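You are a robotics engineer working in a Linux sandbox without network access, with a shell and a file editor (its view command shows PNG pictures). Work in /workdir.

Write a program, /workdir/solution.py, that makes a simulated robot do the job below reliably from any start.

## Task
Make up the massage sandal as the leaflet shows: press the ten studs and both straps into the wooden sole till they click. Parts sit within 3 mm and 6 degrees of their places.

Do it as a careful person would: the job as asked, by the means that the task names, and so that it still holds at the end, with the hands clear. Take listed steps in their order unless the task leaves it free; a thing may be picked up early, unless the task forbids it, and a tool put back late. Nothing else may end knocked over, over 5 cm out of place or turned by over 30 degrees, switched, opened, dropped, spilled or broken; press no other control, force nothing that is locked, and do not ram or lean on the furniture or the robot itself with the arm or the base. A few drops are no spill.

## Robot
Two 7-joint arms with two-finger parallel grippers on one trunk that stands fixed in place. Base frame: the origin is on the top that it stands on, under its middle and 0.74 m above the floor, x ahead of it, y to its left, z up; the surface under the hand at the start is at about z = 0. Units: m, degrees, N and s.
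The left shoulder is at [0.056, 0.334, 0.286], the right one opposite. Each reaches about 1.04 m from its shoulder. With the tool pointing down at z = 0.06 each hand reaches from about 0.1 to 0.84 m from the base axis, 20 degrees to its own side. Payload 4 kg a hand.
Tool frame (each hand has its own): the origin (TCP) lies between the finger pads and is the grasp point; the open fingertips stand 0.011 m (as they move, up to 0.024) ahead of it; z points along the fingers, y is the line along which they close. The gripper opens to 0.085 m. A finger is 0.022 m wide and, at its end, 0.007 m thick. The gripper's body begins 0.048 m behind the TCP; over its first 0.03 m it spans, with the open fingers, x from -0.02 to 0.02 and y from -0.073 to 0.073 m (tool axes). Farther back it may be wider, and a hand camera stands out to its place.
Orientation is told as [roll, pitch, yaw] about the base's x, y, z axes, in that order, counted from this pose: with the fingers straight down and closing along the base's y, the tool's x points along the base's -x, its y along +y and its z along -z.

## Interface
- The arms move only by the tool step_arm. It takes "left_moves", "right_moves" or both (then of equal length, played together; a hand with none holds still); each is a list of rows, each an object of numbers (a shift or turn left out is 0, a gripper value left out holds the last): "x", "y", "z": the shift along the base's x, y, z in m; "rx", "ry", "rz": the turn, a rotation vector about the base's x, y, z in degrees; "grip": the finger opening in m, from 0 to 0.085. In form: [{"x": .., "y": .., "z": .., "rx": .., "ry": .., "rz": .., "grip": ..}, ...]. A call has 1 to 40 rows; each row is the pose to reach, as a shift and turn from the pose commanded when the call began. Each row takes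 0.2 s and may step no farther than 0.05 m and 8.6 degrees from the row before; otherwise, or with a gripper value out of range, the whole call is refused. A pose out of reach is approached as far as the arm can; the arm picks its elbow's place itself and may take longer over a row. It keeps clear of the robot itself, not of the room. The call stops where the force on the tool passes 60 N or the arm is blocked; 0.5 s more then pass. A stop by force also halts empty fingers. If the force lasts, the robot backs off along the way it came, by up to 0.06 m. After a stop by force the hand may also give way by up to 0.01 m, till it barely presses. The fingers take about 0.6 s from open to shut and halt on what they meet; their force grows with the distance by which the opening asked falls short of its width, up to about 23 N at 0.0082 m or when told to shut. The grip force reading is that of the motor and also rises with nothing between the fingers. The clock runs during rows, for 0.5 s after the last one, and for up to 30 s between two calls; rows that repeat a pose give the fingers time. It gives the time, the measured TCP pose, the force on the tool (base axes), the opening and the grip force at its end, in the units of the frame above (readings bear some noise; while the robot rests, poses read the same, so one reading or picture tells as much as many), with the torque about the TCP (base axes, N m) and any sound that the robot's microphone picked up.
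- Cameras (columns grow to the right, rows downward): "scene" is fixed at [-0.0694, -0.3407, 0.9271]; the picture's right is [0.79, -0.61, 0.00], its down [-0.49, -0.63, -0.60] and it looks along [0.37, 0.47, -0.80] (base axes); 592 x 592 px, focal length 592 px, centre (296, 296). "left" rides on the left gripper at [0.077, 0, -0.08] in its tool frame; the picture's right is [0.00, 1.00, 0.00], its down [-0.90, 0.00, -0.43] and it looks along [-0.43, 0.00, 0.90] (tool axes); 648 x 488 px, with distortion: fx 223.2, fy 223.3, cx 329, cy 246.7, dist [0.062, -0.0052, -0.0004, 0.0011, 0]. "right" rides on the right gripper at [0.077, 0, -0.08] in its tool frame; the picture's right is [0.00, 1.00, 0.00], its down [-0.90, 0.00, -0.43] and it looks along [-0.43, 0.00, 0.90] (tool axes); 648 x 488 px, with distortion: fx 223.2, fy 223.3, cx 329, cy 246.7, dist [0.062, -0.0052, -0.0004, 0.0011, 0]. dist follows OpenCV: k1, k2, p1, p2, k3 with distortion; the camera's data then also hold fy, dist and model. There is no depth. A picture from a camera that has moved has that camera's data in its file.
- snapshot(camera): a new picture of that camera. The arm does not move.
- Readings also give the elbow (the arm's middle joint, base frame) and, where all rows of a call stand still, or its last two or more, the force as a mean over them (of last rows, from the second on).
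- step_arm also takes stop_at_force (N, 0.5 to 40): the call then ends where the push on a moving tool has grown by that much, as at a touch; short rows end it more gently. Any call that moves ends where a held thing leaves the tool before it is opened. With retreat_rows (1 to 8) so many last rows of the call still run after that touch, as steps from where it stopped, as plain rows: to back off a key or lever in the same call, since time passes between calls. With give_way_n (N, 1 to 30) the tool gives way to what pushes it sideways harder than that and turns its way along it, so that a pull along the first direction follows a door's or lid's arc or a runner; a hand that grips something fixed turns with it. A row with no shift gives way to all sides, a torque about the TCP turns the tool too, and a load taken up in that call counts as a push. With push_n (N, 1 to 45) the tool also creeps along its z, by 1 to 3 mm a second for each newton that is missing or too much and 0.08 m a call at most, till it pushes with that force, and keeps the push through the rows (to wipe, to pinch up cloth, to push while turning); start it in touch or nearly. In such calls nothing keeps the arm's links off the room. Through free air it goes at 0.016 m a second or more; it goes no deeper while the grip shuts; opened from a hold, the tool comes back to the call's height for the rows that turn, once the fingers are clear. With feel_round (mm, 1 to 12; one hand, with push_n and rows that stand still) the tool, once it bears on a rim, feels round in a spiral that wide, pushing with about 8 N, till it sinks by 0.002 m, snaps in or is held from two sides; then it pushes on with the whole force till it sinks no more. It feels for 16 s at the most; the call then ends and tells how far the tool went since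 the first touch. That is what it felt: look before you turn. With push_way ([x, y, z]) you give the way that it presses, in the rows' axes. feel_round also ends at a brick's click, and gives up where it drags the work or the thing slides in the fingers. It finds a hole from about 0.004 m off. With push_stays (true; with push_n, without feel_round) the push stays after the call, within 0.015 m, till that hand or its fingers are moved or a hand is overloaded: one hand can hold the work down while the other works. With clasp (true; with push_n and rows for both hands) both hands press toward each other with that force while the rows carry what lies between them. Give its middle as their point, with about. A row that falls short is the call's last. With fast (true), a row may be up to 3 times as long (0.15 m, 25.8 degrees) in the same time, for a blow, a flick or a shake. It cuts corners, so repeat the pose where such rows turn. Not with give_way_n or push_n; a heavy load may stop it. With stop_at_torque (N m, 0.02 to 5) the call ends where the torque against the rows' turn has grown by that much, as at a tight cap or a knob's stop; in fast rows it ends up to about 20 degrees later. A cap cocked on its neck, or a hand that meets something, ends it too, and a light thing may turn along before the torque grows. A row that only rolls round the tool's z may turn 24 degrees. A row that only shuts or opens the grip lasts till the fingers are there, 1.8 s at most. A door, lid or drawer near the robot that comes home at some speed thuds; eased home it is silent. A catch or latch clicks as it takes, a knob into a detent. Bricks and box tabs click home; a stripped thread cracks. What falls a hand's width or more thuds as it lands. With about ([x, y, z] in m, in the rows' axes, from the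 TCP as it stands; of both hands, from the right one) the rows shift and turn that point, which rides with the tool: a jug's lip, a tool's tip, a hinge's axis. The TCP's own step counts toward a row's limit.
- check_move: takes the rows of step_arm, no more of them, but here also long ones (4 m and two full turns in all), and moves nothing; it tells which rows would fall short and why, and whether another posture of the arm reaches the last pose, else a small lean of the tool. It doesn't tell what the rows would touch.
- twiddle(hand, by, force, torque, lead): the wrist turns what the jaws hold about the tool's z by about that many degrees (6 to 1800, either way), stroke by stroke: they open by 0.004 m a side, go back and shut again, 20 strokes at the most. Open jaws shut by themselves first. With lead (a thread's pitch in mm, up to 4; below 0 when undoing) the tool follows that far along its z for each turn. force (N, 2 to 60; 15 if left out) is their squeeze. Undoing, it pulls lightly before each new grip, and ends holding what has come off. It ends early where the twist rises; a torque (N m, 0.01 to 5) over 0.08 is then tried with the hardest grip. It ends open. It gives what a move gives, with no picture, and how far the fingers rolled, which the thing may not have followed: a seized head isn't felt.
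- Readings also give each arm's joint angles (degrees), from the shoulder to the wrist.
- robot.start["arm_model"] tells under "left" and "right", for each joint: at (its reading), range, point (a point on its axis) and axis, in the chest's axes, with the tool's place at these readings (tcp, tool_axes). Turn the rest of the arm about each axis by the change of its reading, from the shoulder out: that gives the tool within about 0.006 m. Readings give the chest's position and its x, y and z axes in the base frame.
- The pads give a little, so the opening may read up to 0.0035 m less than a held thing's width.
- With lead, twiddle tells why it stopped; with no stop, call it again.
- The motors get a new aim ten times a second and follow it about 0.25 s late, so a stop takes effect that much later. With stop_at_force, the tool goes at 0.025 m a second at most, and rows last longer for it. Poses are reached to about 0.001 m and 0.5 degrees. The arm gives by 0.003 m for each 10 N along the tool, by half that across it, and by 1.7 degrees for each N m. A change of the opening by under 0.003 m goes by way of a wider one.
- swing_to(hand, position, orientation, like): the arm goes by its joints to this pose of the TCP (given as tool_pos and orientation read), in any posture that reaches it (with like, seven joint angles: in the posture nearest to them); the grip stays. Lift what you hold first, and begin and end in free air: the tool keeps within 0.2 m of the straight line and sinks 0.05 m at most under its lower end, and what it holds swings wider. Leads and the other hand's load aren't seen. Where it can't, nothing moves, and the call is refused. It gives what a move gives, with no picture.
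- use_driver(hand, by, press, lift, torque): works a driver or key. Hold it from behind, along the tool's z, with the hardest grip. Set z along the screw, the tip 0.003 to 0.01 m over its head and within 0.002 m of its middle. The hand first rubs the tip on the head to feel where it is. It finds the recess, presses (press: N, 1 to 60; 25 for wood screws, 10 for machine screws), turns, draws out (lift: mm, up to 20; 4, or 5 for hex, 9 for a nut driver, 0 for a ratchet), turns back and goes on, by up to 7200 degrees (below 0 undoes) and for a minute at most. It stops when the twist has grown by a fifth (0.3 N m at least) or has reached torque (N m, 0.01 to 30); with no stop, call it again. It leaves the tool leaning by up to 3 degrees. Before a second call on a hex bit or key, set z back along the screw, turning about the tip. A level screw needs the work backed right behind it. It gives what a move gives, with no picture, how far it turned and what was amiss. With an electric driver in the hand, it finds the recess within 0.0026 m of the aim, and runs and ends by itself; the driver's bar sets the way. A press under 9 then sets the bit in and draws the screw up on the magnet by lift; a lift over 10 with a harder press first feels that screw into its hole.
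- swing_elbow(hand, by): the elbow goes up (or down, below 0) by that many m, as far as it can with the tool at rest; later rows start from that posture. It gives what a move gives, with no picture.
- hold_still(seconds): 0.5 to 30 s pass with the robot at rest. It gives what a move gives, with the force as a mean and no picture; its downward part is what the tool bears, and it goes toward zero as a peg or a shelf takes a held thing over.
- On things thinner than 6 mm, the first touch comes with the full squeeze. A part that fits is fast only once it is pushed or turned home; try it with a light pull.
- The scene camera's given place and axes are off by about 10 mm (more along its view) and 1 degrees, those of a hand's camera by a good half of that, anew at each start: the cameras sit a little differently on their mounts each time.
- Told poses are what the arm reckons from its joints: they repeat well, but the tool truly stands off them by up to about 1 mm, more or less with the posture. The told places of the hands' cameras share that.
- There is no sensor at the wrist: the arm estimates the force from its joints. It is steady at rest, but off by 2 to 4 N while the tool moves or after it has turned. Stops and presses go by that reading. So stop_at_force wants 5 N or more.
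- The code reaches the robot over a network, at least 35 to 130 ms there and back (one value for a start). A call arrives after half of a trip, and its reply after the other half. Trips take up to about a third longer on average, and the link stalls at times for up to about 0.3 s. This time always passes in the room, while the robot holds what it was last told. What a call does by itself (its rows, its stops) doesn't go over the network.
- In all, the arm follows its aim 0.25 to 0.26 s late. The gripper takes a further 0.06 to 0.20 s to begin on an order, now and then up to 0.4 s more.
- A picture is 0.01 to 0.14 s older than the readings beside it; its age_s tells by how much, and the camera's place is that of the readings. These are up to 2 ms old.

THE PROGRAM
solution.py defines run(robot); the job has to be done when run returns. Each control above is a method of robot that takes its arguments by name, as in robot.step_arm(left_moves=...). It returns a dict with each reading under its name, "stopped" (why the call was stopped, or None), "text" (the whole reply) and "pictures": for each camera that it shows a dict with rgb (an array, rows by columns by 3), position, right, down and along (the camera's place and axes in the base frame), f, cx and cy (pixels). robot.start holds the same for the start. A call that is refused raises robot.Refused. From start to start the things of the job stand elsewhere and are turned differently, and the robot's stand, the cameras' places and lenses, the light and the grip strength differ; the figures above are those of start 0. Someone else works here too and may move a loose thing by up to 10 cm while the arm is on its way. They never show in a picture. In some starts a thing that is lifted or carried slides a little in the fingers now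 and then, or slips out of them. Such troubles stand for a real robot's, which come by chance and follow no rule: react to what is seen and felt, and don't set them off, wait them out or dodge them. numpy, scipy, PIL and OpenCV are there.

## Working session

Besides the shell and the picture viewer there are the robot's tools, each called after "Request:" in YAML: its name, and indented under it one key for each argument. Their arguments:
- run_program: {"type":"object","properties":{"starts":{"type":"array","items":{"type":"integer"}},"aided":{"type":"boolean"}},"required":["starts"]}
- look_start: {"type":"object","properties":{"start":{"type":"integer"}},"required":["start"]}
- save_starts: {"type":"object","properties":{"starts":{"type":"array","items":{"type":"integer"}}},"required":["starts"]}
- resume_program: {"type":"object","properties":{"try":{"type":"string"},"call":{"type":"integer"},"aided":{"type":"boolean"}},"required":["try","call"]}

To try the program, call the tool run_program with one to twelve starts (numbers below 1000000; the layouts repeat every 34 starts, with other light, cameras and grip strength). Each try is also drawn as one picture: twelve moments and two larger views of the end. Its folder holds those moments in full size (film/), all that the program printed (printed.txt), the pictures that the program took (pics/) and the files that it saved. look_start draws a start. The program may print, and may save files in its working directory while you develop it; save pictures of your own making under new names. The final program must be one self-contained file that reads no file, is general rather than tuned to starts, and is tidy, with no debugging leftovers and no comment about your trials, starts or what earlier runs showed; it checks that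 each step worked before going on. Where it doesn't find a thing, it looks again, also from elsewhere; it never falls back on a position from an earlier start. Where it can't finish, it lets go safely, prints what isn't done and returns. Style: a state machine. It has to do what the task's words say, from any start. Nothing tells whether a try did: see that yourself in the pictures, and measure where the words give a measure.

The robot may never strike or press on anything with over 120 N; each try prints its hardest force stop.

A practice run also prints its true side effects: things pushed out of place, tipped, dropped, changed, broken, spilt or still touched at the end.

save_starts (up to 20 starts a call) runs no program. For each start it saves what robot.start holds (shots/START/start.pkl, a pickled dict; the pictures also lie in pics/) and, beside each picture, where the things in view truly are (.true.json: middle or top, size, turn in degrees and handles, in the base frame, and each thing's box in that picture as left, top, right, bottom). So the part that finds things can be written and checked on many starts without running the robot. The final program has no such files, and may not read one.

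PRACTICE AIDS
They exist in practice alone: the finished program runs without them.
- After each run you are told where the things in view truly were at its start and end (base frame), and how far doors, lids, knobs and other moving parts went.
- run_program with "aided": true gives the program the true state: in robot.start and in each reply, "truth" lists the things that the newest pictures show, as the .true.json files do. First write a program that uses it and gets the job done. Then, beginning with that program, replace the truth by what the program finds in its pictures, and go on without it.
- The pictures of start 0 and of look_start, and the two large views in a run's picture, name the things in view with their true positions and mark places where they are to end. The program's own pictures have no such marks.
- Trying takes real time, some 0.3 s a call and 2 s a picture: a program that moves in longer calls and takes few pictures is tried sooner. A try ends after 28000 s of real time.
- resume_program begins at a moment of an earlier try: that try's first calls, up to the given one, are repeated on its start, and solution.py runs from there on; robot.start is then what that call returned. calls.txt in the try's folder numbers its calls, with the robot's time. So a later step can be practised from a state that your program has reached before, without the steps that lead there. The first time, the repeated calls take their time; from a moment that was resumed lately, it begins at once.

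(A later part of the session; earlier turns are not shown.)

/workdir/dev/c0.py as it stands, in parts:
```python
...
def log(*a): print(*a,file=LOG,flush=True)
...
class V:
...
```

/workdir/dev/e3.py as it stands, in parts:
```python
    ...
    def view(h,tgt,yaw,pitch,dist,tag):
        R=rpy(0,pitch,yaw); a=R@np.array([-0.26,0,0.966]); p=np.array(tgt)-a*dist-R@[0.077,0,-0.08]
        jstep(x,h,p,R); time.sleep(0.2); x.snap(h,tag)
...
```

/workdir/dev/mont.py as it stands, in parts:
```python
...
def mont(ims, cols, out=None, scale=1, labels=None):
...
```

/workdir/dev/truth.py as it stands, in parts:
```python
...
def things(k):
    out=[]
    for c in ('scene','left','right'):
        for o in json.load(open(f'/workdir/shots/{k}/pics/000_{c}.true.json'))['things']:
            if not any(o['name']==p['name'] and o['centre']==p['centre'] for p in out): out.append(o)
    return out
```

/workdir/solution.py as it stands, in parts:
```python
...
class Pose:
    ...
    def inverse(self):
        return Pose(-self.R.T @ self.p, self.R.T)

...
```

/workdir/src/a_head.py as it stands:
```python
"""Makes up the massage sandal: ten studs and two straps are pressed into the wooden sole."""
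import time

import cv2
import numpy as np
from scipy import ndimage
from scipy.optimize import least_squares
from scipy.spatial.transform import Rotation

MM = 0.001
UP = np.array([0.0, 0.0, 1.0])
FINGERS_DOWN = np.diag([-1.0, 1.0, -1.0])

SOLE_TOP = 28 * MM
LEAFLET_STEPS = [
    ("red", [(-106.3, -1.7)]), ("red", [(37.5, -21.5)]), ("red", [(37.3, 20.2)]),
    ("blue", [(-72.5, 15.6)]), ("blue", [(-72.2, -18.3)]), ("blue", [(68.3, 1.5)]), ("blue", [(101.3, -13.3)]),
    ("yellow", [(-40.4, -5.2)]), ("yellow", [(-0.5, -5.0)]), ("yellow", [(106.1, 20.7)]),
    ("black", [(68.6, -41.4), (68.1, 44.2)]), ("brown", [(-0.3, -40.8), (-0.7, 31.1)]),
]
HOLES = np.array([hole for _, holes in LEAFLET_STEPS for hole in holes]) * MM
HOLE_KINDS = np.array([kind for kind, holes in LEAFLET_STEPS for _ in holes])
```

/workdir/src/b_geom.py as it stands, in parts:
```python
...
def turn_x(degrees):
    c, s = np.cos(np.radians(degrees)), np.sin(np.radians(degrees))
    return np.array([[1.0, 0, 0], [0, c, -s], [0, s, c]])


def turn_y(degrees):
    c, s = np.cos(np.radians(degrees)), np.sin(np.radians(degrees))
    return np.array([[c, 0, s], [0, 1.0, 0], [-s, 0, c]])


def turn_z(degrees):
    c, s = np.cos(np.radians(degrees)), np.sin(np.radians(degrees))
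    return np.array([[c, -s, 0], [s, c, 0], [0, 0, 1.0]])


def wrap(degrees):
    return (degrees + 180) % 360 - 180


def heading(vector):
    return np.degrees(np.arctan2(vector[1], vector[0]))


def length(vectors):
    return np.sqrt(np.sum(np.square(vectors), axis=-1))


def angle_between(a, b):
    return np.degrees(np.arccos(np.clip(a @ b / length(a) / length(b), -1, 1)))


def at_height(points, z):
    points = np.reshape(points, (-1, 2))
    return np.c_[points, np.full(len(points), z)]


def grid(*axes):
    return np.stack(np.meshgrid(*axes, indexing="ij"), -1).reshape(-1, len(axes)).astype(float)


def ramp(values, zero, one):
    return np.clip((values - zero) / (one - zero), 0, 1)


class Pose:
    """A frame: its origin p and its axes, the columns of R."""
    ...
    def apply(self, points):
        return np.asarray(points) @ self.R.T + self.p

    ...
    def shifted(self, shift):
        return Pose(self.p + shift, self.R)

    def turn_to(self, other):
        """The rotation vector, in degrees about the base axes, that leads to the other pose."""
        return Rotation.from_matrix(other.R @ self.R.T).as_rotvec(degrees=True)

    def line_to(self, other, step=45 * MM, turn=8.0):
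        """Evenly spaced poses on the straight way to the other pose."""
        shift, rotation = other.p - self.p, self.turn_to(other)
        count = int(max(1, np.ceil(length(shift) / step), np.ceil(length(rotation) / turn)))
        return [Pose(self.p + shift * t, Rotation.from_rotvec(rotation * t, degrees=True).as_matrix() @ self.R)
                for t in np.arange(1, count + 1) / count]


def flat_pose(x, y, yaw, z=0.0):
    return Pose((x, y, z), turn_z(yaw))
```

```bash
cd /workdir && python - <<'E'
s=open('src/a_head.py').read()
s=s.replace('''import time

import cv2''','''import time
from collections import Counter, namedtuple
from functools import lru_cache
from itertools import product

import cv2''').replace('''from scipy.spatial.transform''','''from scipy.sparse.csgraph import dijkstra
from scipy.spatial import cKDTree
from scipy.spatial.transform''')
open('src/a_head.py','w').write(s)
E
cat >> src/b_geom.py <<'E'


def pointing_down(position, yaw):
    return Pose(position, turn_z(yaw) @ FINGERS_DOWN)


class Solid:
    """A box whose edges along z may be rounded, as far as to make it a cylinder."""

    def __init__(self, pose, size, radius=0.0):
        self.pose, self.half, self.radius = pose, np.array(size, float) / 2, radius
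        self.corners = pose.apply(grid([-1, 1], [-1, 1], [-1, 1]) * self.half)

    def placed(self, pose):
        return Solid(pose @ self.pose, 2 * self.half, self.radius)

    def distance(self, points):
        x, y, z = (np.abs(self.pose.local(points)) - self.half + [self.radius, self.radius, 0]).T
        side = np.hypot(np.maximum(x, 0), np.maximum(y, 0)) + np.minimum(np.maximum(x, y), 0) - self.radius
        return np.hypot(np.maximum(side, 0), np.maximum(z, 0)) + np.minimum(np.maximum(side, z), 0)

    def blocks(self, eye, points, margin=0.0):
        """Whether the lines of sight from the eye to the points pass through the box."""
        start, half = self.pose.local(eye), self.half + margin
        rays = self.pose.local(points) - start + 1e-12
        a, b = (-half - start) / rays, (half - start) / rays
        enter, leave = np.minimum(a, b).max(1), np.maximum(a, b).min(1)
        return (enter < leave) & (enter < 1) & (leave > 0)

    def surface(self, step):
        unit = grid(*(np.linspace(-1, 1, int(np.ceil(2 * half / step)) + 1) for half in self.half))
        points = unit[np.abs(unit).max(1) == 1] * self.half
        core = np.clip(points[:, :2], self.radius - self.half[:2], self.half[:2] - self.radius)
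        outward = points[:, :2] - core
        points[:, :2] = core + outward * np.minimum(1, self.radius / (length(outward) + 1e-12))[:, None]
        return self.pose.apply(points)


def block(xs, ys, zs, radius=0):
    """A solid from its limits along the three axes, in millimetres."""
    limits = np.array([xs, ys, zs]) * MM
    return Solid(Pose(limits.mean(1)), np.ptp(limits, axis=1), radius * MM)


def column(radius, zs):
    return block((-radius, radius), (-radius, radius), zs, radius)


def placed(solids, pose):
    return [solid.placed(pose) for solid in solids]
E
cat > src/c_shapes.py <<'E'


# ------------------------------------------------------------------------------------ shapes

PEG_LENGTH = 10 * MM
BOARD_SIZE = np.array([190, 180, 18]) * MM
SOLE_SOLIDS = [block((-139, 30), (-39, 34), (0, 28), 36), block((-20, 139), (-53, 53), (0, 28), 50)]
LEAFLET_FACE = Solid(Pose((0, 0, 132 * MM), turn_x(54)), np.array([420, 328, 6]) * MM)
LEAFLET_SOLIDS = [Solid(LEAFLET_FACE.pose, 2 * LEAFLET_FACE.half + 8 * MM), block((-210, 210), (0, 97), (0, 130))]
SHOULDER_SOLIDS = [column(48, (0, 200)), column(80, (200, 340)), block((-65, 0), (-38, 38), (0, 100))]
MAST_SOLIDS = [column(53, (0, 80)), block((-90, 82), (-30, 40), (75, 105)), block((-200, 30), (-30, 35), (100, 900))]


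def tip_reach(gap):
    """How far the fingertips stand ahead of the tool's origin at this opening."""
    return np.interp(gap / MM, [0, 26, 45, 65, 85], [24, 23.5, 22, 18, 11]) * MM


@lru_cache(maxsize=None)
def hand_shape(gap_mm):
    """The solids of the fingers, and points on the whole hand with the room that each is to be given."""
    inner, tip = gap_mm / 2, tip_reach(gap_mm * MM) / MM
    pads, links = [], []
    for side in (-1, 1):
        pads.append(block((-11, 11), (side * inner, side * (inner + 7.5)), (tip - 38, tip)))
        pads.append(block((-9, 9), (side * (inner + 7.5), side * (inner + 13.5)), (tip - 38, tip - 6)))
        links.append(block((-14, 14), (side * inner, side * (inner + 31)), (tip - 55, tip - 38)))
    knuckle, widest = min(inner + 42, 74), 66 + inner / 5
    links += [block((-20, 20), (-knuckle, knuckle), (-50, tip - 55)), block((-20, 20), (-widest, widest), (-100, -50))]
    rest = [column(40, (-150, -100)), block((-55, -28), (-20, 20), (-120, -83)),
            block((38, 102), (-17, 17), (-122, -80)), block((35, 83), (-48, 48), (-172, -137))]
    fine = np.vstack([solid.surface(7.6 * MM) for solid in pads])
    coarse = np.vstack([solid.surface(14 * MM) for solid in links] + [solid.surface(18 * MM) for solid in rest])
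    return pads + links, np.vstack([fine, coarse]), np.r_[np.zeros(len(fine)), np.full(len(coarse), 3 * MM)]


# A part's frame has its origin between the ends of its pegs and its z along them, toward the head or arch.
# "hulls" are the convex pieces of what is seen of it, "rests" the turns in which it can stay on a flat top.
Shape = namedtuple("Shape", "is_stud width height span hulls solids rests")


def ring_points(profile, x=0.0):
    return np.array([turn_z(a) @ [radius, 0, z] + [x, 0, 0] for radius, z in profile for a in range(0, 360, 30)]) * MM


def stud_shape(radius, shoulder, height):
    dome = [(radius * np.cos(a), shoulder + (height - shoulder) * np.sin(a)) for a in np.radians([0, 30, 55, 80])]
    hulls = [ring_points([(radius, 10)] + dome), ring_points([(2.8, 0), (3.75, 1.5), (3.75, 10)])]
    solids = [column(radius, (10, height)), column(3.75, (0, 10))]
    return Shape(True, 2 * radius * MM, height * MM, 0.0, hulls, solids, [np.eye(3), turn_y(90), turn_y(180)])


def strap_shape(width, height, span):
    arch = [np.array([span / 2 * np.cos(a), 0, 15 + (height - 17) * np.sin(a)]) * MM for a in np.linspace(0, np.pi, 9)]
    solids = [Solid(Pose((a + b) / 2, turn_y(-heading((b - a)[::2]))), (length(b - a) + MM / 2, width * MM, 4 * MM))
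              for a, b in zip(arch, arch[1:])]
    feet = (-span / 2, span / 2)
    solids += [block((x - 4.5, x + 4.5), (-width / 2, width / 2), (10, 15)) for x in feet]
    hulls = [solid.corners for solid in solids] + [ring_points([(2.5, 0), (2.75, 10)], x) for x in feet]
    solids += [block((x - 2.75, x + 2.75), (-2.75, 2.75), (0, 10), 2.75) for x in feet]
    return Shape(False, width * MM, height * MM, span * MM, hulls, solids, [np.eye(3), turn_x(90), turn_x(180)])


SHAPES = {"red": stud_shape(10, 19.5, 24), "blue": stud_shape(8, 20, 25), "yellow": stud_shape(7, 21, 28),
          "black": strap_shape(26, 55, 85.6), "brown": strap_shape(36, 70, 72)}


class Part:
    """A stud or a strap at a pose."""

    def __init__(self, kind, pose):
        self.kind, self.pose, self.shape = kind, pose, SHAPES[kind]
        self.middle = pose.apply([0, 0, self.shape.height / 2])
        self.tilt = angle_between(pose.R[:, 2], UP)

    @classmethod
    def resting(cls, kind, spot, turn, floor=0.0):
        """The part so turned, with its middle over the spot and its lowest point at the floor's height."""
        free = cls(kind, Pose(R=turn))
        return cls(kind, Pose(np.r_[spot[:2] - free.middle[:2], floor - free.floor], turn))

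    @property
    def outline(self):
        return self.pose.apply(np.vstack(self.shape.hulls))

    @property
    def floor(self):
        return self.outline[:, 2].min()

    @property
    def solids(self):
        return placed(self.shape.solids, self.pose)


def seat_of(step, sole):
    """The pose of a step's part once it is pressed home."""
    holes = np.array(LEAFLET_STEPS[step][1]) * MM
    return sole @ flat_pose(*holes.mean(0), heading(holes[-1] - holes[0]), SOLE_TOP - PEG_LENGTH)


class Obstacles:
    """Solids on the bench, which answer how near a cloud of balls comes to each of them."""
    HORIZON = 30 * MM

    def __init__(self, solids):
        self.solids = solids
        self.lows = np.array([solid.corners.min(0) for solid in solids]) - self.HORIZON
        self.highs = np.array([solid.corners.max(0) for solid in solids]) + self.HORIZON

    def gaps(self, points, radii):
        """The least distance to the bench and to each solid nearby."""
        lows, highs = points - radii[:, None], points + radii[:, None]
        gaps = [lows[:, 2].min()]
        for i in np.flatnonzero(np.all((lows.min(0) < self.highs) & (highs.max(0) > self.lows), axis=1)):
            near = lows[:, 2] < self.highs[i, 2]
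            gaps.append((self.solids[i].distance(points[near]) - radii[near]).min())
        return np.array(gaps)

    def distance(self, points):
        return np.min([solid.distance(points) for solid in self.solids], axis=0)

    def hide(self, eye, points):
        hidden = np.zeros(len(points), bool)
        low, high = np.minimum(eye, points.min(0)), np.maximum(eye, points.max(0))
        for i in np.flatnonzero(np.all((low < self.highs) & (high > self.lows), axis=1)):
            hidden |= self.solids[i].blocks(eye, points)
        return hidden
E
cat > src/d_arm.py <<'E'


# ------------------------------------------------------------------------------------ arms

WIDE_OPEN = 85 * MM
HIGH = 0.32
TRAVEL_ROOM = 12 * MM
GIVE_PER_NEWTON = np.array([0.15, 0.15, 0.3]) * MM
JOINT_LOWS = np.array([-125, -60, 0, 25, -140, 12, -162])
JOINT_HIGHS = np.array([125, 110, 0, 142, 140, 112, 162])


class Setback(Exception):
    """A step did not work out; the robot has to take stock before it goes on."""


class Arm:
    """One arm, moved through postures with the elbow straight above the line from shoulder to wrist."""

    def __init__(self, robot, name):
        self.robot, self.name, self.reading = robot, name, robot.start
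        model = robot.start["arm_model"][name]
        points = np.array(model["point"] + [model["tcp"]]) + robot.start["chest position"]
        self.shoulder = np.r_[points[0, :2], points[1, 2]]
        self.upper, self.fore, self.hand = length(np.diff(points[1::2], axis=0))
        self.side = -np.sign(model["axis"][0][2])
        self.parking = pointing_down(np.r_[self.shoulder[:2], HIGH] + turn_z(self.side * 60) @ [0.31, 0, 0],
                                     self.side * 150)
        self.aim = self.pose
        self.camera_mount = Pose()
        self.load = np.zeros((0, 3))
        self.sounds = []

    def read(self, what):
        return np.array(self.reading[f"{self.name}_{what}"], float)

    @property
    def pose(self):
        turn = Rotation.from_euler("xyz", self.read("orientation"), degrees=True).as_matrix()
        return Pose(self.read("tool_pos"), turn @ FINGERS_DOWN)

    @property
    def gap(self):
        return float(self.read("finger_gap"))

    def chain(self, joints):
        """The elbow, the wrist and the tool's pose at these joint angles."""
        upper = turn_z(-self.side * joints[0]) @ turn_y(joints[1])
        fore = upper @ turn_y(joints[3])
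        tool = fore @ turn_z(self.side * joints[4]) @ turn_y(joints[5]) @ turn_z(self.side * joints[6] + 180)
        elbow = self.shoulder + self.upper * upper[:, 2]
        wrist = elbow + self.fore * fore[:, 2]
        return elbow, wrist, Pose(wrist + self.hand * tool[:, 2], tool)

    def joints_for(self, pose):
        wrist = pose.p - self.hand * pose.R[:, 2] - self.shoulder
        bend = np.arccos(np.clip((wrist @ wrist - self.upper ** 2 - self.fore ** 2) / (2 * self.upper * self.fore), -1, 1))
        lean = angle_between(wrist, UP) - heading([self.upper + self.fore * np.cos(bend), self.fore * np.sin(bend)])
        rest = (turn_z(heading(wrist)) @ turn_y(lean + np.degrees(bend))).T @ pose.R
        twist, nod = heading(rest[:, 2]), angle_between(rest[:, 2], UP)
        roll = wrap(heading((turn_z(twist) @ turn_y(nod)).T @ rest[:, 0]) - 180)
        return np.array([-self.side * heading(wrist), lean, 0, np.degrees(bend), self.side * twist, nod, self.side * roll])

    def strain(self, pose):
        """Zero for an easy pose, more toward the joints' limits, infinite beyond them."""
        joints = self.joints_for(pose)
        spare = np.minimum(joints - JOINT_LOWS, JOINT_HIGHS - joints)
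        if spare.min() < 0:
            return np.inf
        return 0.5 * ramp(spare[3], 4, 0) + 0.5 * ramp(spare[4], 60, 0) + ramp(spare[5], 10, 0) + ramp(spare[6], 30, 0)

    def balls(self, pose, gap):
        """The hand, its load and the arm's links as balls: their middles and radii."""
        _, points, radii = hand_shape(round(gap / MM))
        elbow, wrist, _ = self.chain(self.joints_for(pose))
        links = np.vstack([np.linspace(pose.apply([0, 0, -0.16]), wrist, 6), np.linspace(wrist, elbow, 8)])
        return (np.vstack([pose.apply(points), pose.apply(self.load), links]),
                np.r_[radii, np.zeros(len(self.load)), np.linspace(42, 62, 6) * MM, np.full(8, 62 * MM)])

    def solids(self):
        """The arm where it now is, as an obstacle to the other one."""
        elbow, wrist, tool = self.chain(self.joints_for(self.aim))
        solids = []
        for start, end, radius in ((self.shoulder, elbow, 0.08), (elbow, wrist, 0.08), (wrist, tool.p, 0.11)):
            turn = turn_z(heading(end - start)) @ turn_y(angle_between(end - start, UP))
            solids.append(Solid(Pose((start + end) / 2, turn), (2 * radius, 2 * radius, length(end - start) + 0.08), radius))
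        return solids

    def note(self, reply):
        self.reading = reply
        self.sounds += [line for line in reply["text"].splitlines() if "heard" in line]

    def heard(self, sound):
        return any(sound in line for line in self.sounds)

    def is_at(self, pose, shift, turn):
        return length(self.pose.p - pose.p) < shift and length(pose.turn_to(self.pose)) < turn

    def follow(self, poses, grip=None, **options):
        """Plays the poses as one call. Rows count from the commanded pose, so that is kept track of."""
        rows = [dict(zip(("x", "y", "z", "rx", "ry", "rz"), map(float, np.r_[pose.p - self.aim.p, self.aim.turn_to(pose)])))
                for pose in poses]
        if grip is not None:
            rows[0]["grip"] = float(grip)
        self.note(self.robot.step_arm(**{f"{self.name}_moves": rows}, **options))
        self.aim = poses[-1]
        if self.reading["stopped"] or not self.is_at(self.aim, 1.2 * MM, 0.8):
            self.aim, force = self.pose, self.read("force")
            if length(force) > 4:
                self.aim = self.aim.shifted(-self.aim.R @ (GIVE_PER_NEWTON * (force @ self.aim.R)))

    def move(self, pose, step=25 * MM, **options):
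        """Goes straight to the pose and tells whether it got there."""
        self.follow(self.aim.line_to(pose, step) + [pose], **options)
        return not self.reading["stopped"] and self.is_at(pose, 5 * MM, 3)

    def settle(self, pose):
        """Takes out what is left of the way to a pose in free air."""
        for _ in range(2):
            if not self.is_at(pose, 0.4 * MM, 0.3):
                self.aim = self.pose
                self.move(pose)

    def set_grip(self, gap):
        self.follow([self.aim], grip=gap)

    def sweep(self, start, end, step=45 * MM, turn=8.0):
        """The tool's poses while all joints go evenly from one set of angles to another."""
        count = int(np.abs(end - start).max() / turn) + 1
        while True:
            poses = [self.chain(joints)[2] for joints in np.linspace(start, end, count + 1)]
            excess = max(max(length(a.p - b.p) / step, length(a.turn_to(b)) / turn) for a, b in zip(poses, poses[1:]))
            if excess <= 1:
                return poses[1:]
            count = int(count * excess) + 1

    def route(self, goal, obstacles, gap):
        """Joint angles at the corners of a short, free way to the goal, or None."""
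        def room(pose):
            return obstacles.gaps(*self.balls(pose, gap)).min()

        ends, detours = [self.aim, goal], []
        for end in ends:
            detours += [end.shifted(UP * rise) for rise in (0.04, 0.1, 0.2)]
            outward = turn_z(heading(end.p - self.shoulder))
            detours += [pointing_down(self.shoulder * [1, 1, 0] + outward @ [0.28, 0, z], heading(other.R[:, 1]) - 90)
                        for z, other in product((0.18, HIGH), ends)]
        nodes = np.array([self.joints_for(pose) for pose in ends + [p for p in detours if np.isfinite(self.strain(p))]])
        costs = length((nodes[:, None] - nodes) * [1.5, 1.5, 0, 1.5, 1, 1, 1]) + 5
        needed, free = min(TRAVEL_ROOM, min(map(room, ends)) - MM), set()
        while True:
            distances, next_node = dijkstra(costs, indices=1, return_predecessors=True)
            if not np.isfinite(distances[0]):
                return None
            way = [0]
            while way[-1] != 1:
                a, b = way[-1], next_node[way[-1]]
                if (a, b) not in free and any(room(pose) < needed for pose in self.sweep(nodes[a], nodes[b], 20 * MM)):
                    costs[a, b] = costs[b, a] = np.inf
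                    break
                free.add((a, b))
                way.append(b)
            else:
                return nodes[way]

    def travel(self, goal, obstacles, grip=None):
        """Goes to the goal round the obstacles."""
        corners = self.route(goal, obstacles, max(self.gap, grip or 0))
        if corners is None:
            raise Setback(f"the {self.name} arm found no free way")
        poses = []
        for start, end in zip(corners, corners[1:]):
            poses += self.sweep(start, end) + [self.chain(end)[2]]
        for first in range(0, len(poses), 36):
            piece = poses[first:first + 36]
            self.follow(self.aim.line_to(piece[0], 49 * MM, 8.5) + piece[1:], grip)
            if self.reading["stopped"] or not self.is_at(piece[-1], 15 * MM, 5):
                raise Setback(f"the {self.name} arm fell short on its way: {self.reading['stopped']}")

    def swing_to(self, pose):
        """Goes to the pose by the joints, which also puts the elbow where travel expects it."""
        orientation = Rotation.from_matrix(pose.R @ FINGERS_DOWN).as_euler("xyz", degrees=True)
        self.note(self.robot.swing_to(hand=self.name, position=pose.p.tolist(), orientation=orientation.tolist(),
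                                      like=self.joints_for(pose).tolist()))
        self.aim = self.pose

    def look(self):
        time.sleep(0.2)
        reply = self.robot.snapshot(camera=self.name)
        self.note({**self.reading, **reply})
        return View(reply["pictures"][self.name], self)
E
cat > src/e_view.py <<'E'


# ------------------------------------------------------------------------------------ pictures

MAT_COLOUR = np.array([80, 105, 85], np.float32)
STUD_KINDS = [kind for kind, shape in SHAPES.items() if shape.is_stud]


def colour_shares(rgb):
    """For each colour of the job, how far each pixel has it (0 to 1). The green mat sets the white balance."""
    image = cv2.GaussianBlur(rgb.astype(np.float32), (0, 0), 0.7)
    sample = cv2.blur(image, (5, 5))[::3, ::3].reshape(-1, 3)
    green = (sample[:, 1] > 1.08 * sample[:, 0]) & (sample[:, 1] > 1.02 * sample[:, 2]) & (sample[:, 1] > 50)
    if green.any():
        image *= MAT_COLOUR / np.median(sample[green], axis=0)
    logs = np.log(image + 8)
    red, blue, light = logs[..., 0] - logs[..., 1], logs[..., 2] - logs[..., 1], logs.max(2) - np.log(113)
    return {
        "red": ramp(red, 0.3, 0.6) * ramp(red + blue, -0.1, 0.1),
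        "blue": ramp(blue - red, 0.3, 0.6),
        "yellow": ramp(-blue, 0.6, 0.95) * ramp(light, -0.2, 0),
        "black": ramp(red, -0.17, -0.09) * ramp(red, 0.16, 0.08) * ramp(np.abs(blue), 0.3, 0.2) * ramp(light, 0.1, -0.1),
        "brown": ramp(red, -0.02, 0.14) * ramp(red, 0.8, 0.6) * ramp(red + blue, -0.2, -0.08) * ramp(light, 0.4, 0.2),
        "mat": ramp(red, -0.09, -0.17) * ramp(blue, 0.05, -0.05),
        "wood": ramp(red, -0.06, 0.04) * ramp(red + blue, -0.05, -0.12) * ramp(blue, -0.15, -0.22) * ramp(light, 0.15, 0.35),
        "white": ramp(np.abs(red), 0.17, 0.12) * ramp(np.abs(blue), 0.17, 0.12) * ramp(light, 0.2, 0.4),
    }


class View:
    """A picture from a hand's camera."""

    def __init__(self, picture, arm):
        axes = Rotation.from_matrix(np.transpose([picture["right"], picture["down"], picture["along"]])).as_matrix()
        self.arm, self.told_camera, self.rgb = arm, Pose(picture["position"], axes), np.asarray(picture["rgb"])
        self.focal = np.array([picture["f"], picture.get("fy", picture["f"])])
        self.centre = np.array([picture["cx"], picture["cy"]])
        self.distortion = np.array(picture.get("dist", np.zeros(5)), float)
        self.fingers = placed(hand_shape(round(arm.gap / MM))[0], arm.pose)
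        self.colours = colour_shares(self.rgb)

    @property
    def camera(self):
        return self.told_camera @ self.arm.camera_mount

    def distort(self, slopes):
        k1, k2, p1, p2, k3 = self.distortion
        x, y = slopes.T
        square = np.minimum(x * x + y * y, 5)
        scale = 1 + square * (k1 + square * (k2 + square * k3)) + 2 * (p1 * y + p2 * x)
        return np.stack([x * scale + p2 * square, y * scale + p1 * square], -1)

    def project(self, points):
        local = self.camera.local(np.reshape(points, (-1, 3)))
        return self.distort(np.clip(local[:, :2] / np.maximum(local[:, 2:], MM), -9, 9)) * self.focal + self.centre

    def rays(self, pixels):
        seen = slopes = (np.reshape(pixels, (-1, 2)) - self.centre) / self.focal
        for _ in range(8):
            slopes = slopes + seen - self.distort(slopes)
        rays = np.c_[slopes, np.ones(len(slopes))] @ self.camera.R.T
        return rays / length(rays)[:, None]

    def on_level(self, pixels, z):
        """The points at height z that these pixels show."""
        eye, rays = self.camera.p, self.rays(pixels)
        return eye + rays * ((z - eye[2]) / np.minimum(rays[:, 2], -1e-3))[:, None]

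    def shows(self, points, obstacles=None):
        """Which points lie in the picture, hidden neither by the fingers nor by the obstacles."""
        pixels, eye = self.project(points), self.camera.p
        shown = np.all((pixels > 1) & (pixels < np.array(self.rgb.shape[1::-1]) - 2), axis=1)
        for solid in self.fingers:
            shown[shown] = ~solid.blocks(eye, points[shown], 1.5 * MM)
        if obstacles and shown.any():
            shown[shown] = ~obstacles.hide(eye, points[shown])
        return shown

    def sample(self, image, points):
        return ndimage.map_coordinates(image, self.project(points).T[::-1], order=1)

    def hole_pixels(self):
        """The middles of small dark spots with wood all round them."""
        red = cv2.GaussianBlur(self.rgb[..., 0].astype(np.float32), (0, 0), 0.7)
        depth = 1 - red / np.maximum(cv2.morphologyEx(red, cv2.MORPH_CLOSE, np.ones((25, 25))), 1)
        found = []
        for window, blob in blobs(depth > 0.33, 3, 500):
            core = ndimage.binary_dilation(blob)
            rim = ndimage.binary_dilation(core, iterations=2) & ~core
            if self.colours["wood"][window][rim].mean() > 0.7 and self.colours["blue"][window][blob].mean() < 0.1:
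                found.append(blob_middle(window, core * ramp(depth[window], 0.2, 0.5)))
        return found

    def stud_pixels(self, kind):
        """The middles of the patches in a stud's colour that are about as large as its head would be on the sole."""
        found = []
        for window, blob in blobs(self.colours[kind] > 0.5, 8, 5000):
            blob = ndimage.binary_fill_holes(blob)
            pixel = blob_middle(window, blob)
            head = Pose(self.on_level(pixel, SOLE_TOP)[0] - UP * PEG_LENGTH).apply(SHAPES[kind].hulls[0])
            if 0.5 < blob.sum() / (cv2.contourArea(cv2.convexHull(self.project(head).astype(np.float32))) + 1) < 1.5:
                found.append(pixel)
        return found


def blobs(mask, least, most):
    """The connected patches of a mask, each as a window with a border and the patch within it."""
    count, labels, stats, _ = cv2.connectedComponentsWithStats(mask.astype(np.uint8))
    for label in range(1, count):
        left, top, width, height, area = stats[label]
        if least <= area <= most:
            window = np.s_[max(top - 4, 0):top + height + 4, max(left - 4, 0):left + width + 4]
            yield window, labels[window] == label


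def blob_middle(window, weights):
    return np.array(ndimage.center_of_mass(weights))[::-1] + [window[1].start, window[0].start]


# ------------------------------------------------------------------------------------ finding the sole

Sighting = namedtuple("Sighting", "view sole holes pixels points filled")


def sight_sole(view, expected=None):
    """Finds the sole by its pattern of holes, for which studs in their places stand in. None if it isn't seen."""
    marks = [("hole", pixel, SOLE_TOP) for pixel in view.hole_pixels()]
    for kind in STUD_KINDS:
        marks += [(kind, pixel, SOLE_TOP + 0.45 * (SHAPES[kind].height - PEG_LENGTH)) for pixel in view.stud_pixels(kind)]
    if len(marks) < 5:
        return None
    kinds, pixels, heights = map(np.array, zip(*marks))
    places = view.on_level(pixels, heights)[:, :2]
    fits = (kinds[:, None] == "hole") | (kinds[:, None] == HOLE_KINDS)

    # With points as complex numbers, each pair of marks taken for a pair of holes gives a turn and a shift.
    seen, pattern = places @ [1, 1j], HOLES @ [1, 1j]
    seen_spans, spans = seen[:, None] - seen, pattern[:, None] - pattern
    alike = np.abs(np.abs(np.triu(seen_spans))[:, :, None, None] - np.abs(spans)) < 0.05 * np.abs(spans)
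    a, b, i, j = np.nonzero(alike & (np.abs(spans) > 0.06) & fits[:, None, :, None] & fits[None, :, None, :])
    if not len(a):
        return None
    turns = seen_spans[a, b] / spans[i, j]
    guesses = turns[:, None] * (pattern - pattern[i, None]) + seen[a, None]
    misses, nearest = cKDTree(places).query(np.stack([guesses.real, guesses.imag], -1))
    votes = fits[nearest, np.arange(len(HOLES))] * ramp(misses, 4 * MM, 1.5 * MM)
    scores = votes.sum(1)
    if expected:
        known = expected.apply(at_height(HOLES, 0))[:, :2] @ [1, 1j]
        scores += 3 * (np.abs(guesses - known).max(1) < 8 * MM)
    best = scores.argmax()
    if scores[best] < 7.5:
        return None

    holes = np.flatnonzero(votes[best] > 0)
    used = nearest[best, holes]
    filled = kinds[used] != "hole"
    weights = np.where(filled, 0.5, 1) * (0.15 / length(np.c_[places[used], heights[used]] - view.camera.p))
    points = np.c_[HOLES[holes], heights[used]]
    origin = seen[a[best]] - turns[best] * pattern[i[best]]
    fit = least_squares(lambda x: ((flat_pose(*x).apply(points)[:, :2] - places[used]) * weights[:, None]).ravel() / MM,
                        [origin.real, origin.imag, np.angle(turns[best], deg=True)],
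                        x_scale=[MM, MM, 1], loss="soft_l1", f_scale=0.2)
    return Sighting(view, flat_pose(*fit.x), holes, pixels[used], points, filled)


def calibrate_camera(arm, sightings):
    """Fits how the camera sits on the hand to sightings of the sole. Gives the sole and the worst view's miss in pixels."""
    def misses(x):
        arm.camera_mount = Pose(x[:3] * MM, Rotation.from_rotvec(x[3:6], degrees=True).as_matrix())
        sole = sightings[-1].sole @ flat_pose(x[6] * MM, x[7] * MM, x[8])
        return sole, [seen.view.project(sole.apply(seen.points)) - seen.pixels for seen in sightings]

    fit = least_squares(lambda x: np.r_[np.vstack(misses(x)[1]).ravel(), x[:3] / 20, x[3:6] / 2],
                        np.zeros(9), loss="soft_l1", f_scale=0.5)
    sole, left = misses(fit.x)
    return sole, max(np.median(length(miss)) for miss in left)
E
python - <<'E'
import pickle
s=pickle.load(open('/workdir/shots/0/start.pkl','rb')); m=s['arm_model']['left']; print({k:(type(v),v) for k,v in m.items()}); print(s['chest position'])
L=pickle.load(open('/workdir/runs/006_start27/log.pkl','rb')); print(L[0]['truth'][0])
E
```

```text
{'at': (<class 'list'>, [-43.55, 32.49, -75.65, 95.65, 32.25, 77.54, 142.57]), 'range': (<class 'list'>, [[-175.0, 175.0], [-126.0, 126.0], [-175.0, 175.0], [2.0, 145.0], [-175.0, 175.0], [-117.0, 117.0], [-175.0, 175.0]]), 'point': (<class 'list'>, [[0.06, 0.33, -0.1283], [0.0563, 0.3339, 0.0], [0.1338, 0.4164, 0.1775], [0.213, 0.4895, 0.3583], [0.3722, 0.3614, 0.3166], [0.4544, 0.2985, 0.2938], [0.4544, 0.2985, 0.1264]]), 'axis': (<class 'list'>, [[0.0, 0.0, -1.0], [-0.6889, 0.7248, 0.0], [0.3894, 0.3701, 0.8435], [0.4216, 0.7426, -0.5204], [0.7766, -0.5919, -0.2155], [0.6063, 0.7952, 0.0008], [0.0007, 0.0005, -1.0]]), 'slides':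 (<class 'list'>, [False, False, False, False, False, False, False]), 'tcp': (<class 'list'>, [0.4545, 0.2986, -0.0157]), 'tool_axes': (<class 'list'>, [[-1.0, -0.0019, -0.0007], [-0.0019, 1.0, 0.0005], [0.0007, 0.0005, -1.0]])}
[-0.0001, -0.0002, 0.2857]
{'name': 'wooden sole', 'centre': [0.329, 0.199, 0.014], 'size': [0.277, 0.105, 0.028], 'yaw': -95.0, 'tilt': 0, 'foot_top_z': [0.0, 0.028]}
```

```bash
cd /workdir && cat > src/g_plan.py <<'E'


# ------------------------------------------------------------------------------------ where to look from

CAMERA_ON_TOOL = np.array([77, 0, -80]) * MM
SURVEY_STOPS = [(0.20, 0.08, 270), (0.40, 0.18, 200), (0.42, 0.46, 180), (0.22, 0.58, 250)]


def viewpoint(arm, part, obstacles, earlier):
    """A pose from which the hand's camera sees the part close, aslant and not as in the earlier views. Or None."""
    here, options = arm.joints_for(arm.aim), []
    for yaw, aside, height in product(range(0, 360, 30), (-0.9, -0.5, 0, 0.5, 0.9), (0.15, 0.19, 0.25, 0.33)):
        turn = turn_z(yaw) @ FINGERS_DOWN
        sight = turn @ [-0.25, aside, 1]
        pose = Pose(part.middle - sight * height - turn @ CAMERA_ON_TOOL, turn)
        repeats = sum(ramp(angle_between(sight, part.middle - view.camera.p), 65, 0) for view in earlier)
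        way = length(arm.joints_for(pose) - here)
        options.append((arm.strain(pose) + 15 * height - 2 * abs(aside) + 4 * repeats + way / 250, pose))
    best, chosen = np.inf, None
    for cost, pose in sorted(options, key=lambda option: option[0]):
        if cost >= best:
            break
        if obstacles.gaps(*arm.balls(pose, arm.gap)).min() > 20 * MM:
            eye, outline = pose.apply(CAMERA_ON_TOOL), part.outline
            cost += 8 * obstacles.hide(eye, outline + 0.02 * (eye - outline)).mean()
            if cost < best:
                best, chosen = cost, pose
    return chosen
E
cat > dev/build.sh <<'E'
#!/bin/bash
# usage: build.sh [extra files...]  -> dev/sol.py (pure) and solution.py (pure + extras)
cd /workdir; cat src/*.py > dev/sol.py; cat src/*.py "$@" > solution.py; python -m py_compile solution.py; rm -rf __pycache__
E
chmod +x dev/build.sh; dev/build.sh
cat > dev/tw.py <<'E'

def true_part(o):
    kind=o['name'].split()[0]; sh=SHAPES[kind]
    if sh.is_stud: R=turn_z(o['yaw'])@turn_y(o['tilt'])
    else: R=turn_z(o['yaw']-90)@turn_x(o['tilt'])
    return Part(kind,Pose(np.array(o['centre'])-R[:,2]*sh.height/2,R))
def true_solids(T):
    S=list(MAST_SOLIDS)+placed(SHOULDER_SOLIDS,Pose((0.06,0.33,0)))+placed(SHOULDER_SOLIDS,Pose((0.06,-0.33,0)))
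    for o in T:
        P=flat_pose(*o['centre'][:2],o['yaw']); n=o['name']
        if 'leaflet' in n: S+=placed(LEAFLET_SOLIDS,P)
        elif 'wooden' in n: S+=placed(SOLE_SOLIDS,P)
        elif 'stud' in n or 'strap' in n: pass
        else: S.append(Solid(Pose(o['centre'],P.R),o['size']))
    return S
def merge_truth(T,new):
    for o in new or []:
        T[:]=[p for p in T if not (p['name']==o['name'] and length(np.subtract(p['centre'],o['centre']))<0.025)]+[o]
E
cat > /tmp/cov.py <<'E'
import sys; sys.path.insert(0,'/workdir/dev')
from sol import *; from mont import *; from truth import *
exec(open('/workdir/dev/tw.py').read())
import pickle
class R: start=pickle.load(open('/workdir/shots/4/start.pkl','rb'))
ob=Obstacles(true_solids(things(4)))
P=at_height(grid(np.arange(0,0.7,0.005),np.arange(-0.55,0.85,0.005)),0.015); cnt=np.zeros(len(P))
for n,stops in (('left',[(0.20, 0.09, 250), (0.40, 0.24, 180), (0.42, 0.50, 180), (0.22, 0.58, 270)]),('right',[(0.2,0.07,-10),(0.40,0.02,-180),(0.42,-0.2,-180),(0.30,-0.40,-300)])):
    a=Arm(R,n); pic=R.start['pictures'][n]; p0=a.pose; v=View(pic,a); c0=v.told_camera; f0=v.fingers
    print(a.joints_for(a.parking).round(), a.strain(a.parking),a.parking.p)
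    for x,y,yaw in stops:
        p=pointing_down((x,y,HIGH),yaw); M=p@p0.inverse(); v.told_camera=M@c0; v.fingers=placed(f0,M)
        print(n,a.joints_for(p).round(),a.strain(p),ob.gaps(*a.balls(p,0.085)).min()); cnt+=v.shows(P,ob)*(length(P-v.camera.p)<0.62)
im=cv2.applyColorMap((cnt.reshape(140,-1)*31).astype(np.uint8),cv2.COLORMAP_JET); im=cv2.resize(im,None,fx=3,fy=3,interpolation=0); C=cnt.reshape(140,-1); h=[]
for k in range(34):
    for o in things(k):
        if 'stud' in o['name'] or 'strap' in o['name']:
            x,y=o['centre'][:2]; cv2.circle(im,(int((y+0.55)*600),int(x*600)),2,(0,0,0),-1); h.append(C[int(x*200),int((y+.55)*200)])
print(np.bincount(np.array(h,int)))
v=View(pic,a); U=grid(np.arange(648),np.arange(488)); m=v.shows(v.camera.p+v.rays(U)*0.4).reshape(648,488).T
i2=v.rgb[...,::-1].copy(); i2[~m]=i2[~m]//2+np.array([0,0,100],np.uint8)
mont([im,i2],2,'/workdir/v/a.png')
print(np.abs(v.project(v.camera.p+v.rays(U))-U).max(), np.abs(cv2.projectPoints(v.camera.local(v.camera.p+v.rays(U[::97])),np.zeros(3),np.zeros(3),np.array([[pic['f'],0,pic['cx']],[0,pic['fy'],pic['cy']],[0,0,1]]),np.array(pic['dist'],float))[0][:,0]-U[::97]).max())
E
python /tmp/cov.py
```

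```text
[-60.   1.   0. 103.   0.  76.  90.] 0.0 [0.2151     0.59856788 0.32      ]
left [  60.   -4.    0.  108.    0.   76. -130.] 0.0 0.10872569198578835
left [ 15.   6.   0.  97.   0.  76. -15.] 0.0 0.23859478460860445
left [-25.  12.   0.  90.   0.  78.  25.] 0.0 0.2713448692523992
left [-57.  -1.   0. 105.   0.  76. -33.] 0.0 0.16428302321922475
[-60.   1.   0. 103.  -0.  76.  90.] 0.0 [ 0.2151     -0.59836788  0.32      ]
right [71. 16.  0. 85. -0. 79. 99.] 0.0 0.0667565261443277
right [ 46.  25.   0.  72.  -0.  83. -46.] 0.0 0.309
right [ 20.  10.   0.  92.  -0.  77. -20.] 0.0 0.2626671888303836
right [ -16.   -8.    0.  111.   -0.   76. -104.] 0.0 0.09257719857589289
[78  1 15 59 68 82 80  9]
0.004912066483825583 0.004720388283203647
```

View /workdir/v/a.png

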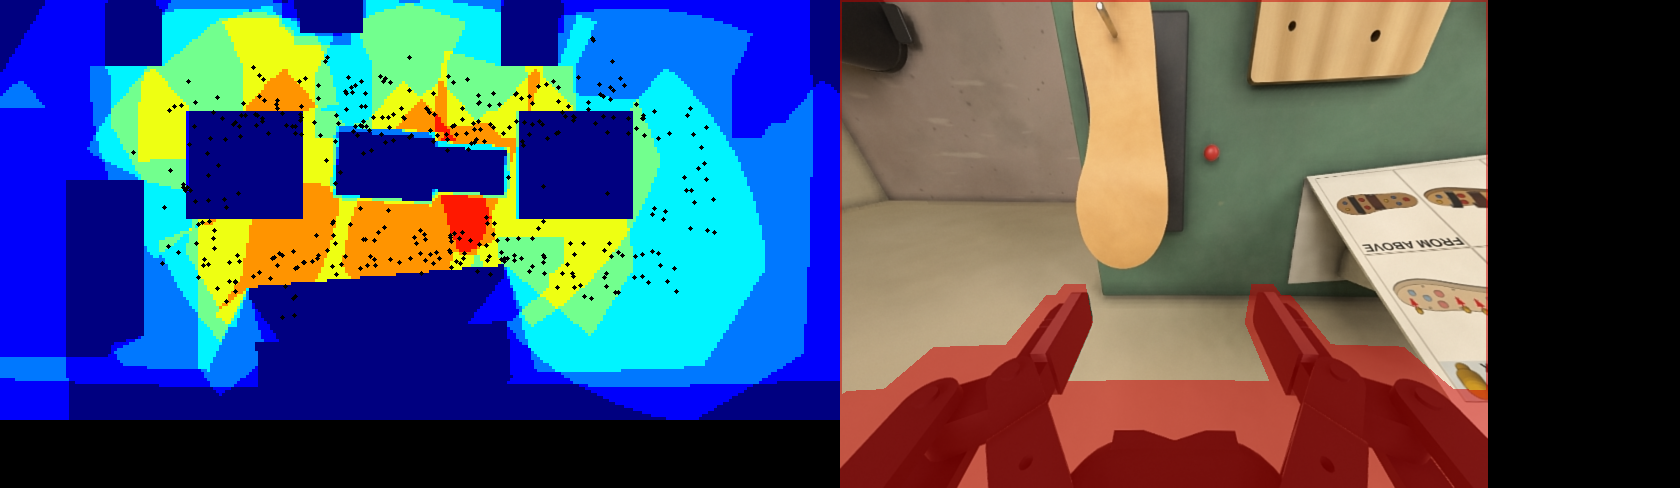

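```bash
cd /workdir && python - <<'E'
s=open('src/g_plan.py').read()
s=s.replace('''SURVEY_STOPS = [(0.20, 0.08, 270), (0.40, 0.18, 200), (0.42, 0.46, 180), (0.22, 0.58, 250)]
''','''SURVEY_STOPS = {
    "left": [(0.17, 0.60, 290), (0.42, 0.50, 180), (0.20, 0.09, 250), (0.40, 0.24, 180), (0.28, 0.58, 130)],
    "right": [(0.42, -0.20, 180), (0.40, 0.02, 180), (0.21, 0.07, -10), (0.20, -0.10, -100), (0.30, -0.40, 60)],
}
CALIBRATION_STOPS = [(30, 0, 0.2), (130, 0, 0.13), (230, 0, 0.13), (80, 25, 0.12)]
''')
open('src/g_plan.py','w').write(s)
E
cat > dev/logger.py <<'E'


# ==== dev logging
import pickle, traceback
LOG=open('log.txt','w'); PICS=[]; TAG=['']; TRUTH=[]; CLOCK=[0]
def log(*a): print('%6.1f'%CLOCK[0],*a,file=LOG,flush=True)
def r1(x): return np.round(np.asarray(x,float),1).tolist()
class Spy:
    def __init__(s,r):
        s._r=r; s.start=r.start; s.Refused=r.Refused; s.n=0; merge_truth(TRUTH,r.start.get('truth'))
        PICS.append(dict(tag='start',read={k:x for k,x in r.start.items() if k!='pictures'}))
    def __getattr__(s,name):
        def f(**k):
            s.n+=1
            try: r=getattr(s._r,name)(**k)
            except s.Refused as e: log('REFUSED',name,str(e)[:200]); s.n-=1; raise
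            CLOCK[0]=r.get('clock',CLOCK[0])
            if name=='snapshot':
                merge_truth(TRUTH,r.get('truth'))
                PICS.append(dict(tag=TAG[0],call=s.n,cam=k['camera'],pic=r['pictures'][k['camera']],truth=r.get('truth')))
            return r
        return f
_follow,_look=Arm.follow,Arm.look
def follow(s,poses,grip=None,**k):
    _follow(s,poses,grip,**k); l=s.reading
    ex=[x[:130] for x in l['text'].split('\n') if not x.startswith(('left_','right_','chest','clock')) and 'joints allow' not in x]
    log('  #%d'%s.robot.n,s.name[0],len(poses),r1(poses[-1].p*1000),'err',r1((s.pose.p-poses[-1].p)*1000),r1(length(poses[-1].turn_to(s.pose))),'F',r1(s.read('force')),'gap',r1(s.gap*1000),'j3',round(s.read('joint angles')[2]),k or '',ex or '')
def look(s):
    v=_look(s); PICS[-1]['read']={k:x for k,x in s.reading.items() if k not in ('pictures','truth')}; PICS[-1]['mount']=(s.camera_mount.p,s.camera_mount.R); v.index=len(PICS)-1; v.truth=PICS[-1]['truth']
    log('  pic',v.index,s.name,TAG[0]); return v
Arm.follow,Arm.look=follow,look
def run(robot):
    try: main(Spy(robot))
    except Exception: log(traceback.format_exc()); print(traceback.format_exc()[-600:])
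    finally: pickle.dump(PICS,open('log.pkl','wb'))
E
cat > dev/e6.py <<'E'
def main(robot):
    arms=[Arm(robot,'left'),Arm(robot,'right')]
    for a in arms: a.move(Pose([*a.aim.p[:2],0.35],a.aim.R))
    for a in arms: a.swing_to(a.parking)
    def parts(): return [true_part(o) for o in TRUTH if 'stud' in o['name'] or 'strap' in o['name']]
    def obst(a,skip=None): return Obstacles(true_solids(TRUTH)+[s for p in parts() if skip is None or length(p.middle-skip.middle)>0.01 for s in p.solids]+[s for b in arms if b is not a for s in b.solids()])
    for a in arms:
        TAG[0]='survey'
        for x,y,yaw in SURVEY_STOPS[a.name]:
            a.travel(pointing_down((x,y,HIGH),yaw),obst(a)); a.look()
        a.travel(a.parking,obst(a))
    for a in arms:
        TAG[0]='cal'; o=[o for o in TRUTH if 'wooden' in o['name']][0]; c=np.array(o['centre']); S=[]
        for dy,pt,z in CALIBRATION_STOPS:
            try:
                a.travel(Pose((*c[:2],z),turn_z(heading(c-a.shoulder)+a.side*dy)@turn_y(pt)@FINGERS_DOWN),obst(a)); S.append(sight_sole(a.look()))
            except Setback as e: log('SETBACK',e)
        S=[s for s in S if s]
        if S:
            sole,miss=calibrate_camera(a,S); log('cal',[len(s.holes) for s in S],miss,r1(a.camera_mount.p*1000),r1(sole.p*1000),c)
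        P=[p for p in parts() if (p.middle[1]>0.05)==(a.name=='left')]; P.sort(key=lambda p:(p.shape.is_stud and p.tilt<1 and p.floor<0.002))
        for p in P[:4]:
            TAG[0]='close %s %.3f %.3f'%(p.kind,*p.middle[:2]); V=[]
            for i in range(2):
                ob=obst(a,p); g=viewpoint(a,p,ob,V)
                try:
                    if g: a.travel(g,obst(a)); V.append(a.look())
                except Setback as e: log('SETBACK',e)
        a.travel(a.parking,obst(a))
E
dev/build.sh dev/tw.py dev/logger.py dev/e6.py
```

```text
(no output)
```

Request:
run_program:
  starts: [0,15]
  aided: true

```text
start 0: the program ran to its end; ended at 164 s after 76 calls; force stops 0; side effects: none; picture: runs/008_start0/film.png
truly, at the start (base frame, m): wooden sole middle [0.371, 0.142, 0.014], turned -105.0 degrees; red massage stud middle [0.127, 0.084, 0.012], turned -23.0 degrees; blue massage stud middle [0.21, 0.061, 0.012], turned 50.0 degrees; blue massage stud middle [0.211, -0.151, 0.012], turned 89.0 degrees; yellow massage stud middle [0.213, 0.099, 0.014], turned 4.0 degrees; yellow massage stud middle [0.197, -0.113, 0.014], turned 87.0 degrees; red massage stud middle [0.442, 0.551, 0.012], turned 124.0 degrees; red massage stud middle [0.207, 0.267, 0.012], turned 117.0 degrees; blue massage stud middle [0.313, -0.245, 0.02], turned -169.0 degrees; yellow massage stud middle [0.438, -0.042, 0.014], turned 0.0 degrees; blue massage stud middle [0.224, 0.332, 0.012], turned -5.0 degrees; brown instep strap middle [0.196, 0.408, 0.035], turned 155.0 degrees; black toe strap middle [0.441, -0.202, 0.013], turned 178.0 degrees; sandal leaflet middle [0.595, 0.105, 0.133], turned -91.0 degrees; sandal parts board middle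 [0.323, -0.145, 0.009], turned -90.0 degrees; sandal parts board middle [0.323, 0.405, 0.009], turned -90.0 degrees
truly, at the end (base frame, m): wooden sole middle [0.371, 0.142, 0.014], turned -105.0 degrees; red massage stud middle [0.127, 0.084, 0.012], turned -23.0 degrees; blue massage stud middle [0.21, 0.061, 0.012], turned 50.0 degrees; blue massage stud middle [0.211, -0.151, 0.012], turned 89.0 degrees; yellow massage stud middle [0.213, 0.099, 0.014], turned 4.0 degrees; yellow massage stud middle [0.197, -0.113, 0.014], turned 87.0 degrees; red massage stud middle [0.442, 0.551, 0.012], turned 124.0 degrees; red massage stud middle [0.207, 0.267, 0.012], turned 117.0 degrees; blue massage stud middle [0.313, -0.245, 0.02], turned -169.0 degrees; yellow massage stud middle [0.438, -0.042, 0.014], turned 0.0 degrees; blue massage stud middle [0.224, 0.332, 0.012], turned -5.0 degrees; brown instep strap middle [0.196, 0.408, 0.035], turned 155.0 degrees; black toe strap middle [0.441, -0.202, 0.013], turned 178.0 degrees; sandal parts board middle [0.323, 0.405, 0.009], turned -90.0 degrees; upturned shoe middle [0.478, -0.38, 0.08], turned -90.0 degrees; cream tray middle [0.183, 0.885, 0.018], turned -90.0 degrees

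start 15: the program ran to its end; ended at 179 s after 76 calls; force stops 0; side effects: none; picture: runs/008_start15/film.png
truly, at the start (base frame, m): wooden sole middle [0.318, 0.18, 0.014], turned -90.0 degrees; red massage stud middle [0.402, 0.202, 0.012], turned 122.0 degrees; blue massage stud middle [0.486, 0.577, 0.012], turned 82.0 degrees; blue massage stud middle [0.406, -0.223, 0.012], turned 155.0 degrees; yellow massage stud middle [0.174, 0.282, 0.014], turned 144.0 degrees; yellow massage stud middle [0.471, -0.158, 0.014], turned -70.0 degrees; red massage stud middle [0.224, 0.606, 0.012], turned -71.0 degrees; red massage stud middle [0.455, 0.461, 0.012], turned 76.0 degrees; blue massage stud middle [0.255, -0.204, 0.012], turned -112.0 degrees; yellow massage stud middle [0.429, -0.093, 0.007], turned 90.0 degrees; blue massage stud middle [0.212, 0.273, 0.012], turned 131.0 degrees; brown instep strap middle [0.13, 0.484, 0.035], turned -137.0 degrees; black toe strap middle [0.155, 0.059, 0.028], turned 119.0 degrees; sandal parts board middle [0.323, 0.455, 0.009], turned -90.0 degrees; sandal leaflet middle [0.592, 0.232, 0.133], turned -87.0 degrees; sandal parts board middle [0.323, -0.095, 0.009], turned -90.0 degrees
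truly, at the end (base frame, m): wooden sole middle [0.318, 0.18, 0.014], turned -90.0 degrees; red massage stud middle [0.402, 0.202, 0.012], turned 122.0 degrees; blue massage stud middle [0.486, 0.577, 0.012], turned 82.0 degrees; blue massage stud middle [0.406, -0.223, 0.012], turned 155.0 degrees; yellow massage stud middle [0.174, 0.282, 0.014], turned 144.0 degrees; yellow massage stud middle [0.471, -0.158, 0.014], turned -70.0 degrees; red massage stud middle [0.224, 0.606, 0.012], turned -71.0 degrees; red massage stud middle [0.455, 0.461, 0.012], turned 76.0 degrees; blue massage stud middle [0.255, -0.204, 0.012], turned -112.0 degrees; yellow massage stud middle [0.429, -0.093, 0.007], turned 90.0 degrees; blue massage stud middle [0.212, 0.273, 0.012], turned 131.0 degrees; brown instep strap middle [0.13, 0.484, 0.035], turned -137.0 degrees; black toe strap middle [0.155, 0.059, 0.028], turned 119.0 degrees; sandal parts board middle [0.323, 0.455, 0.009], turned -90.0 degrees; upturned shoe middle [0.478, -0.33, 0.08], turned -90.0 degrees
```

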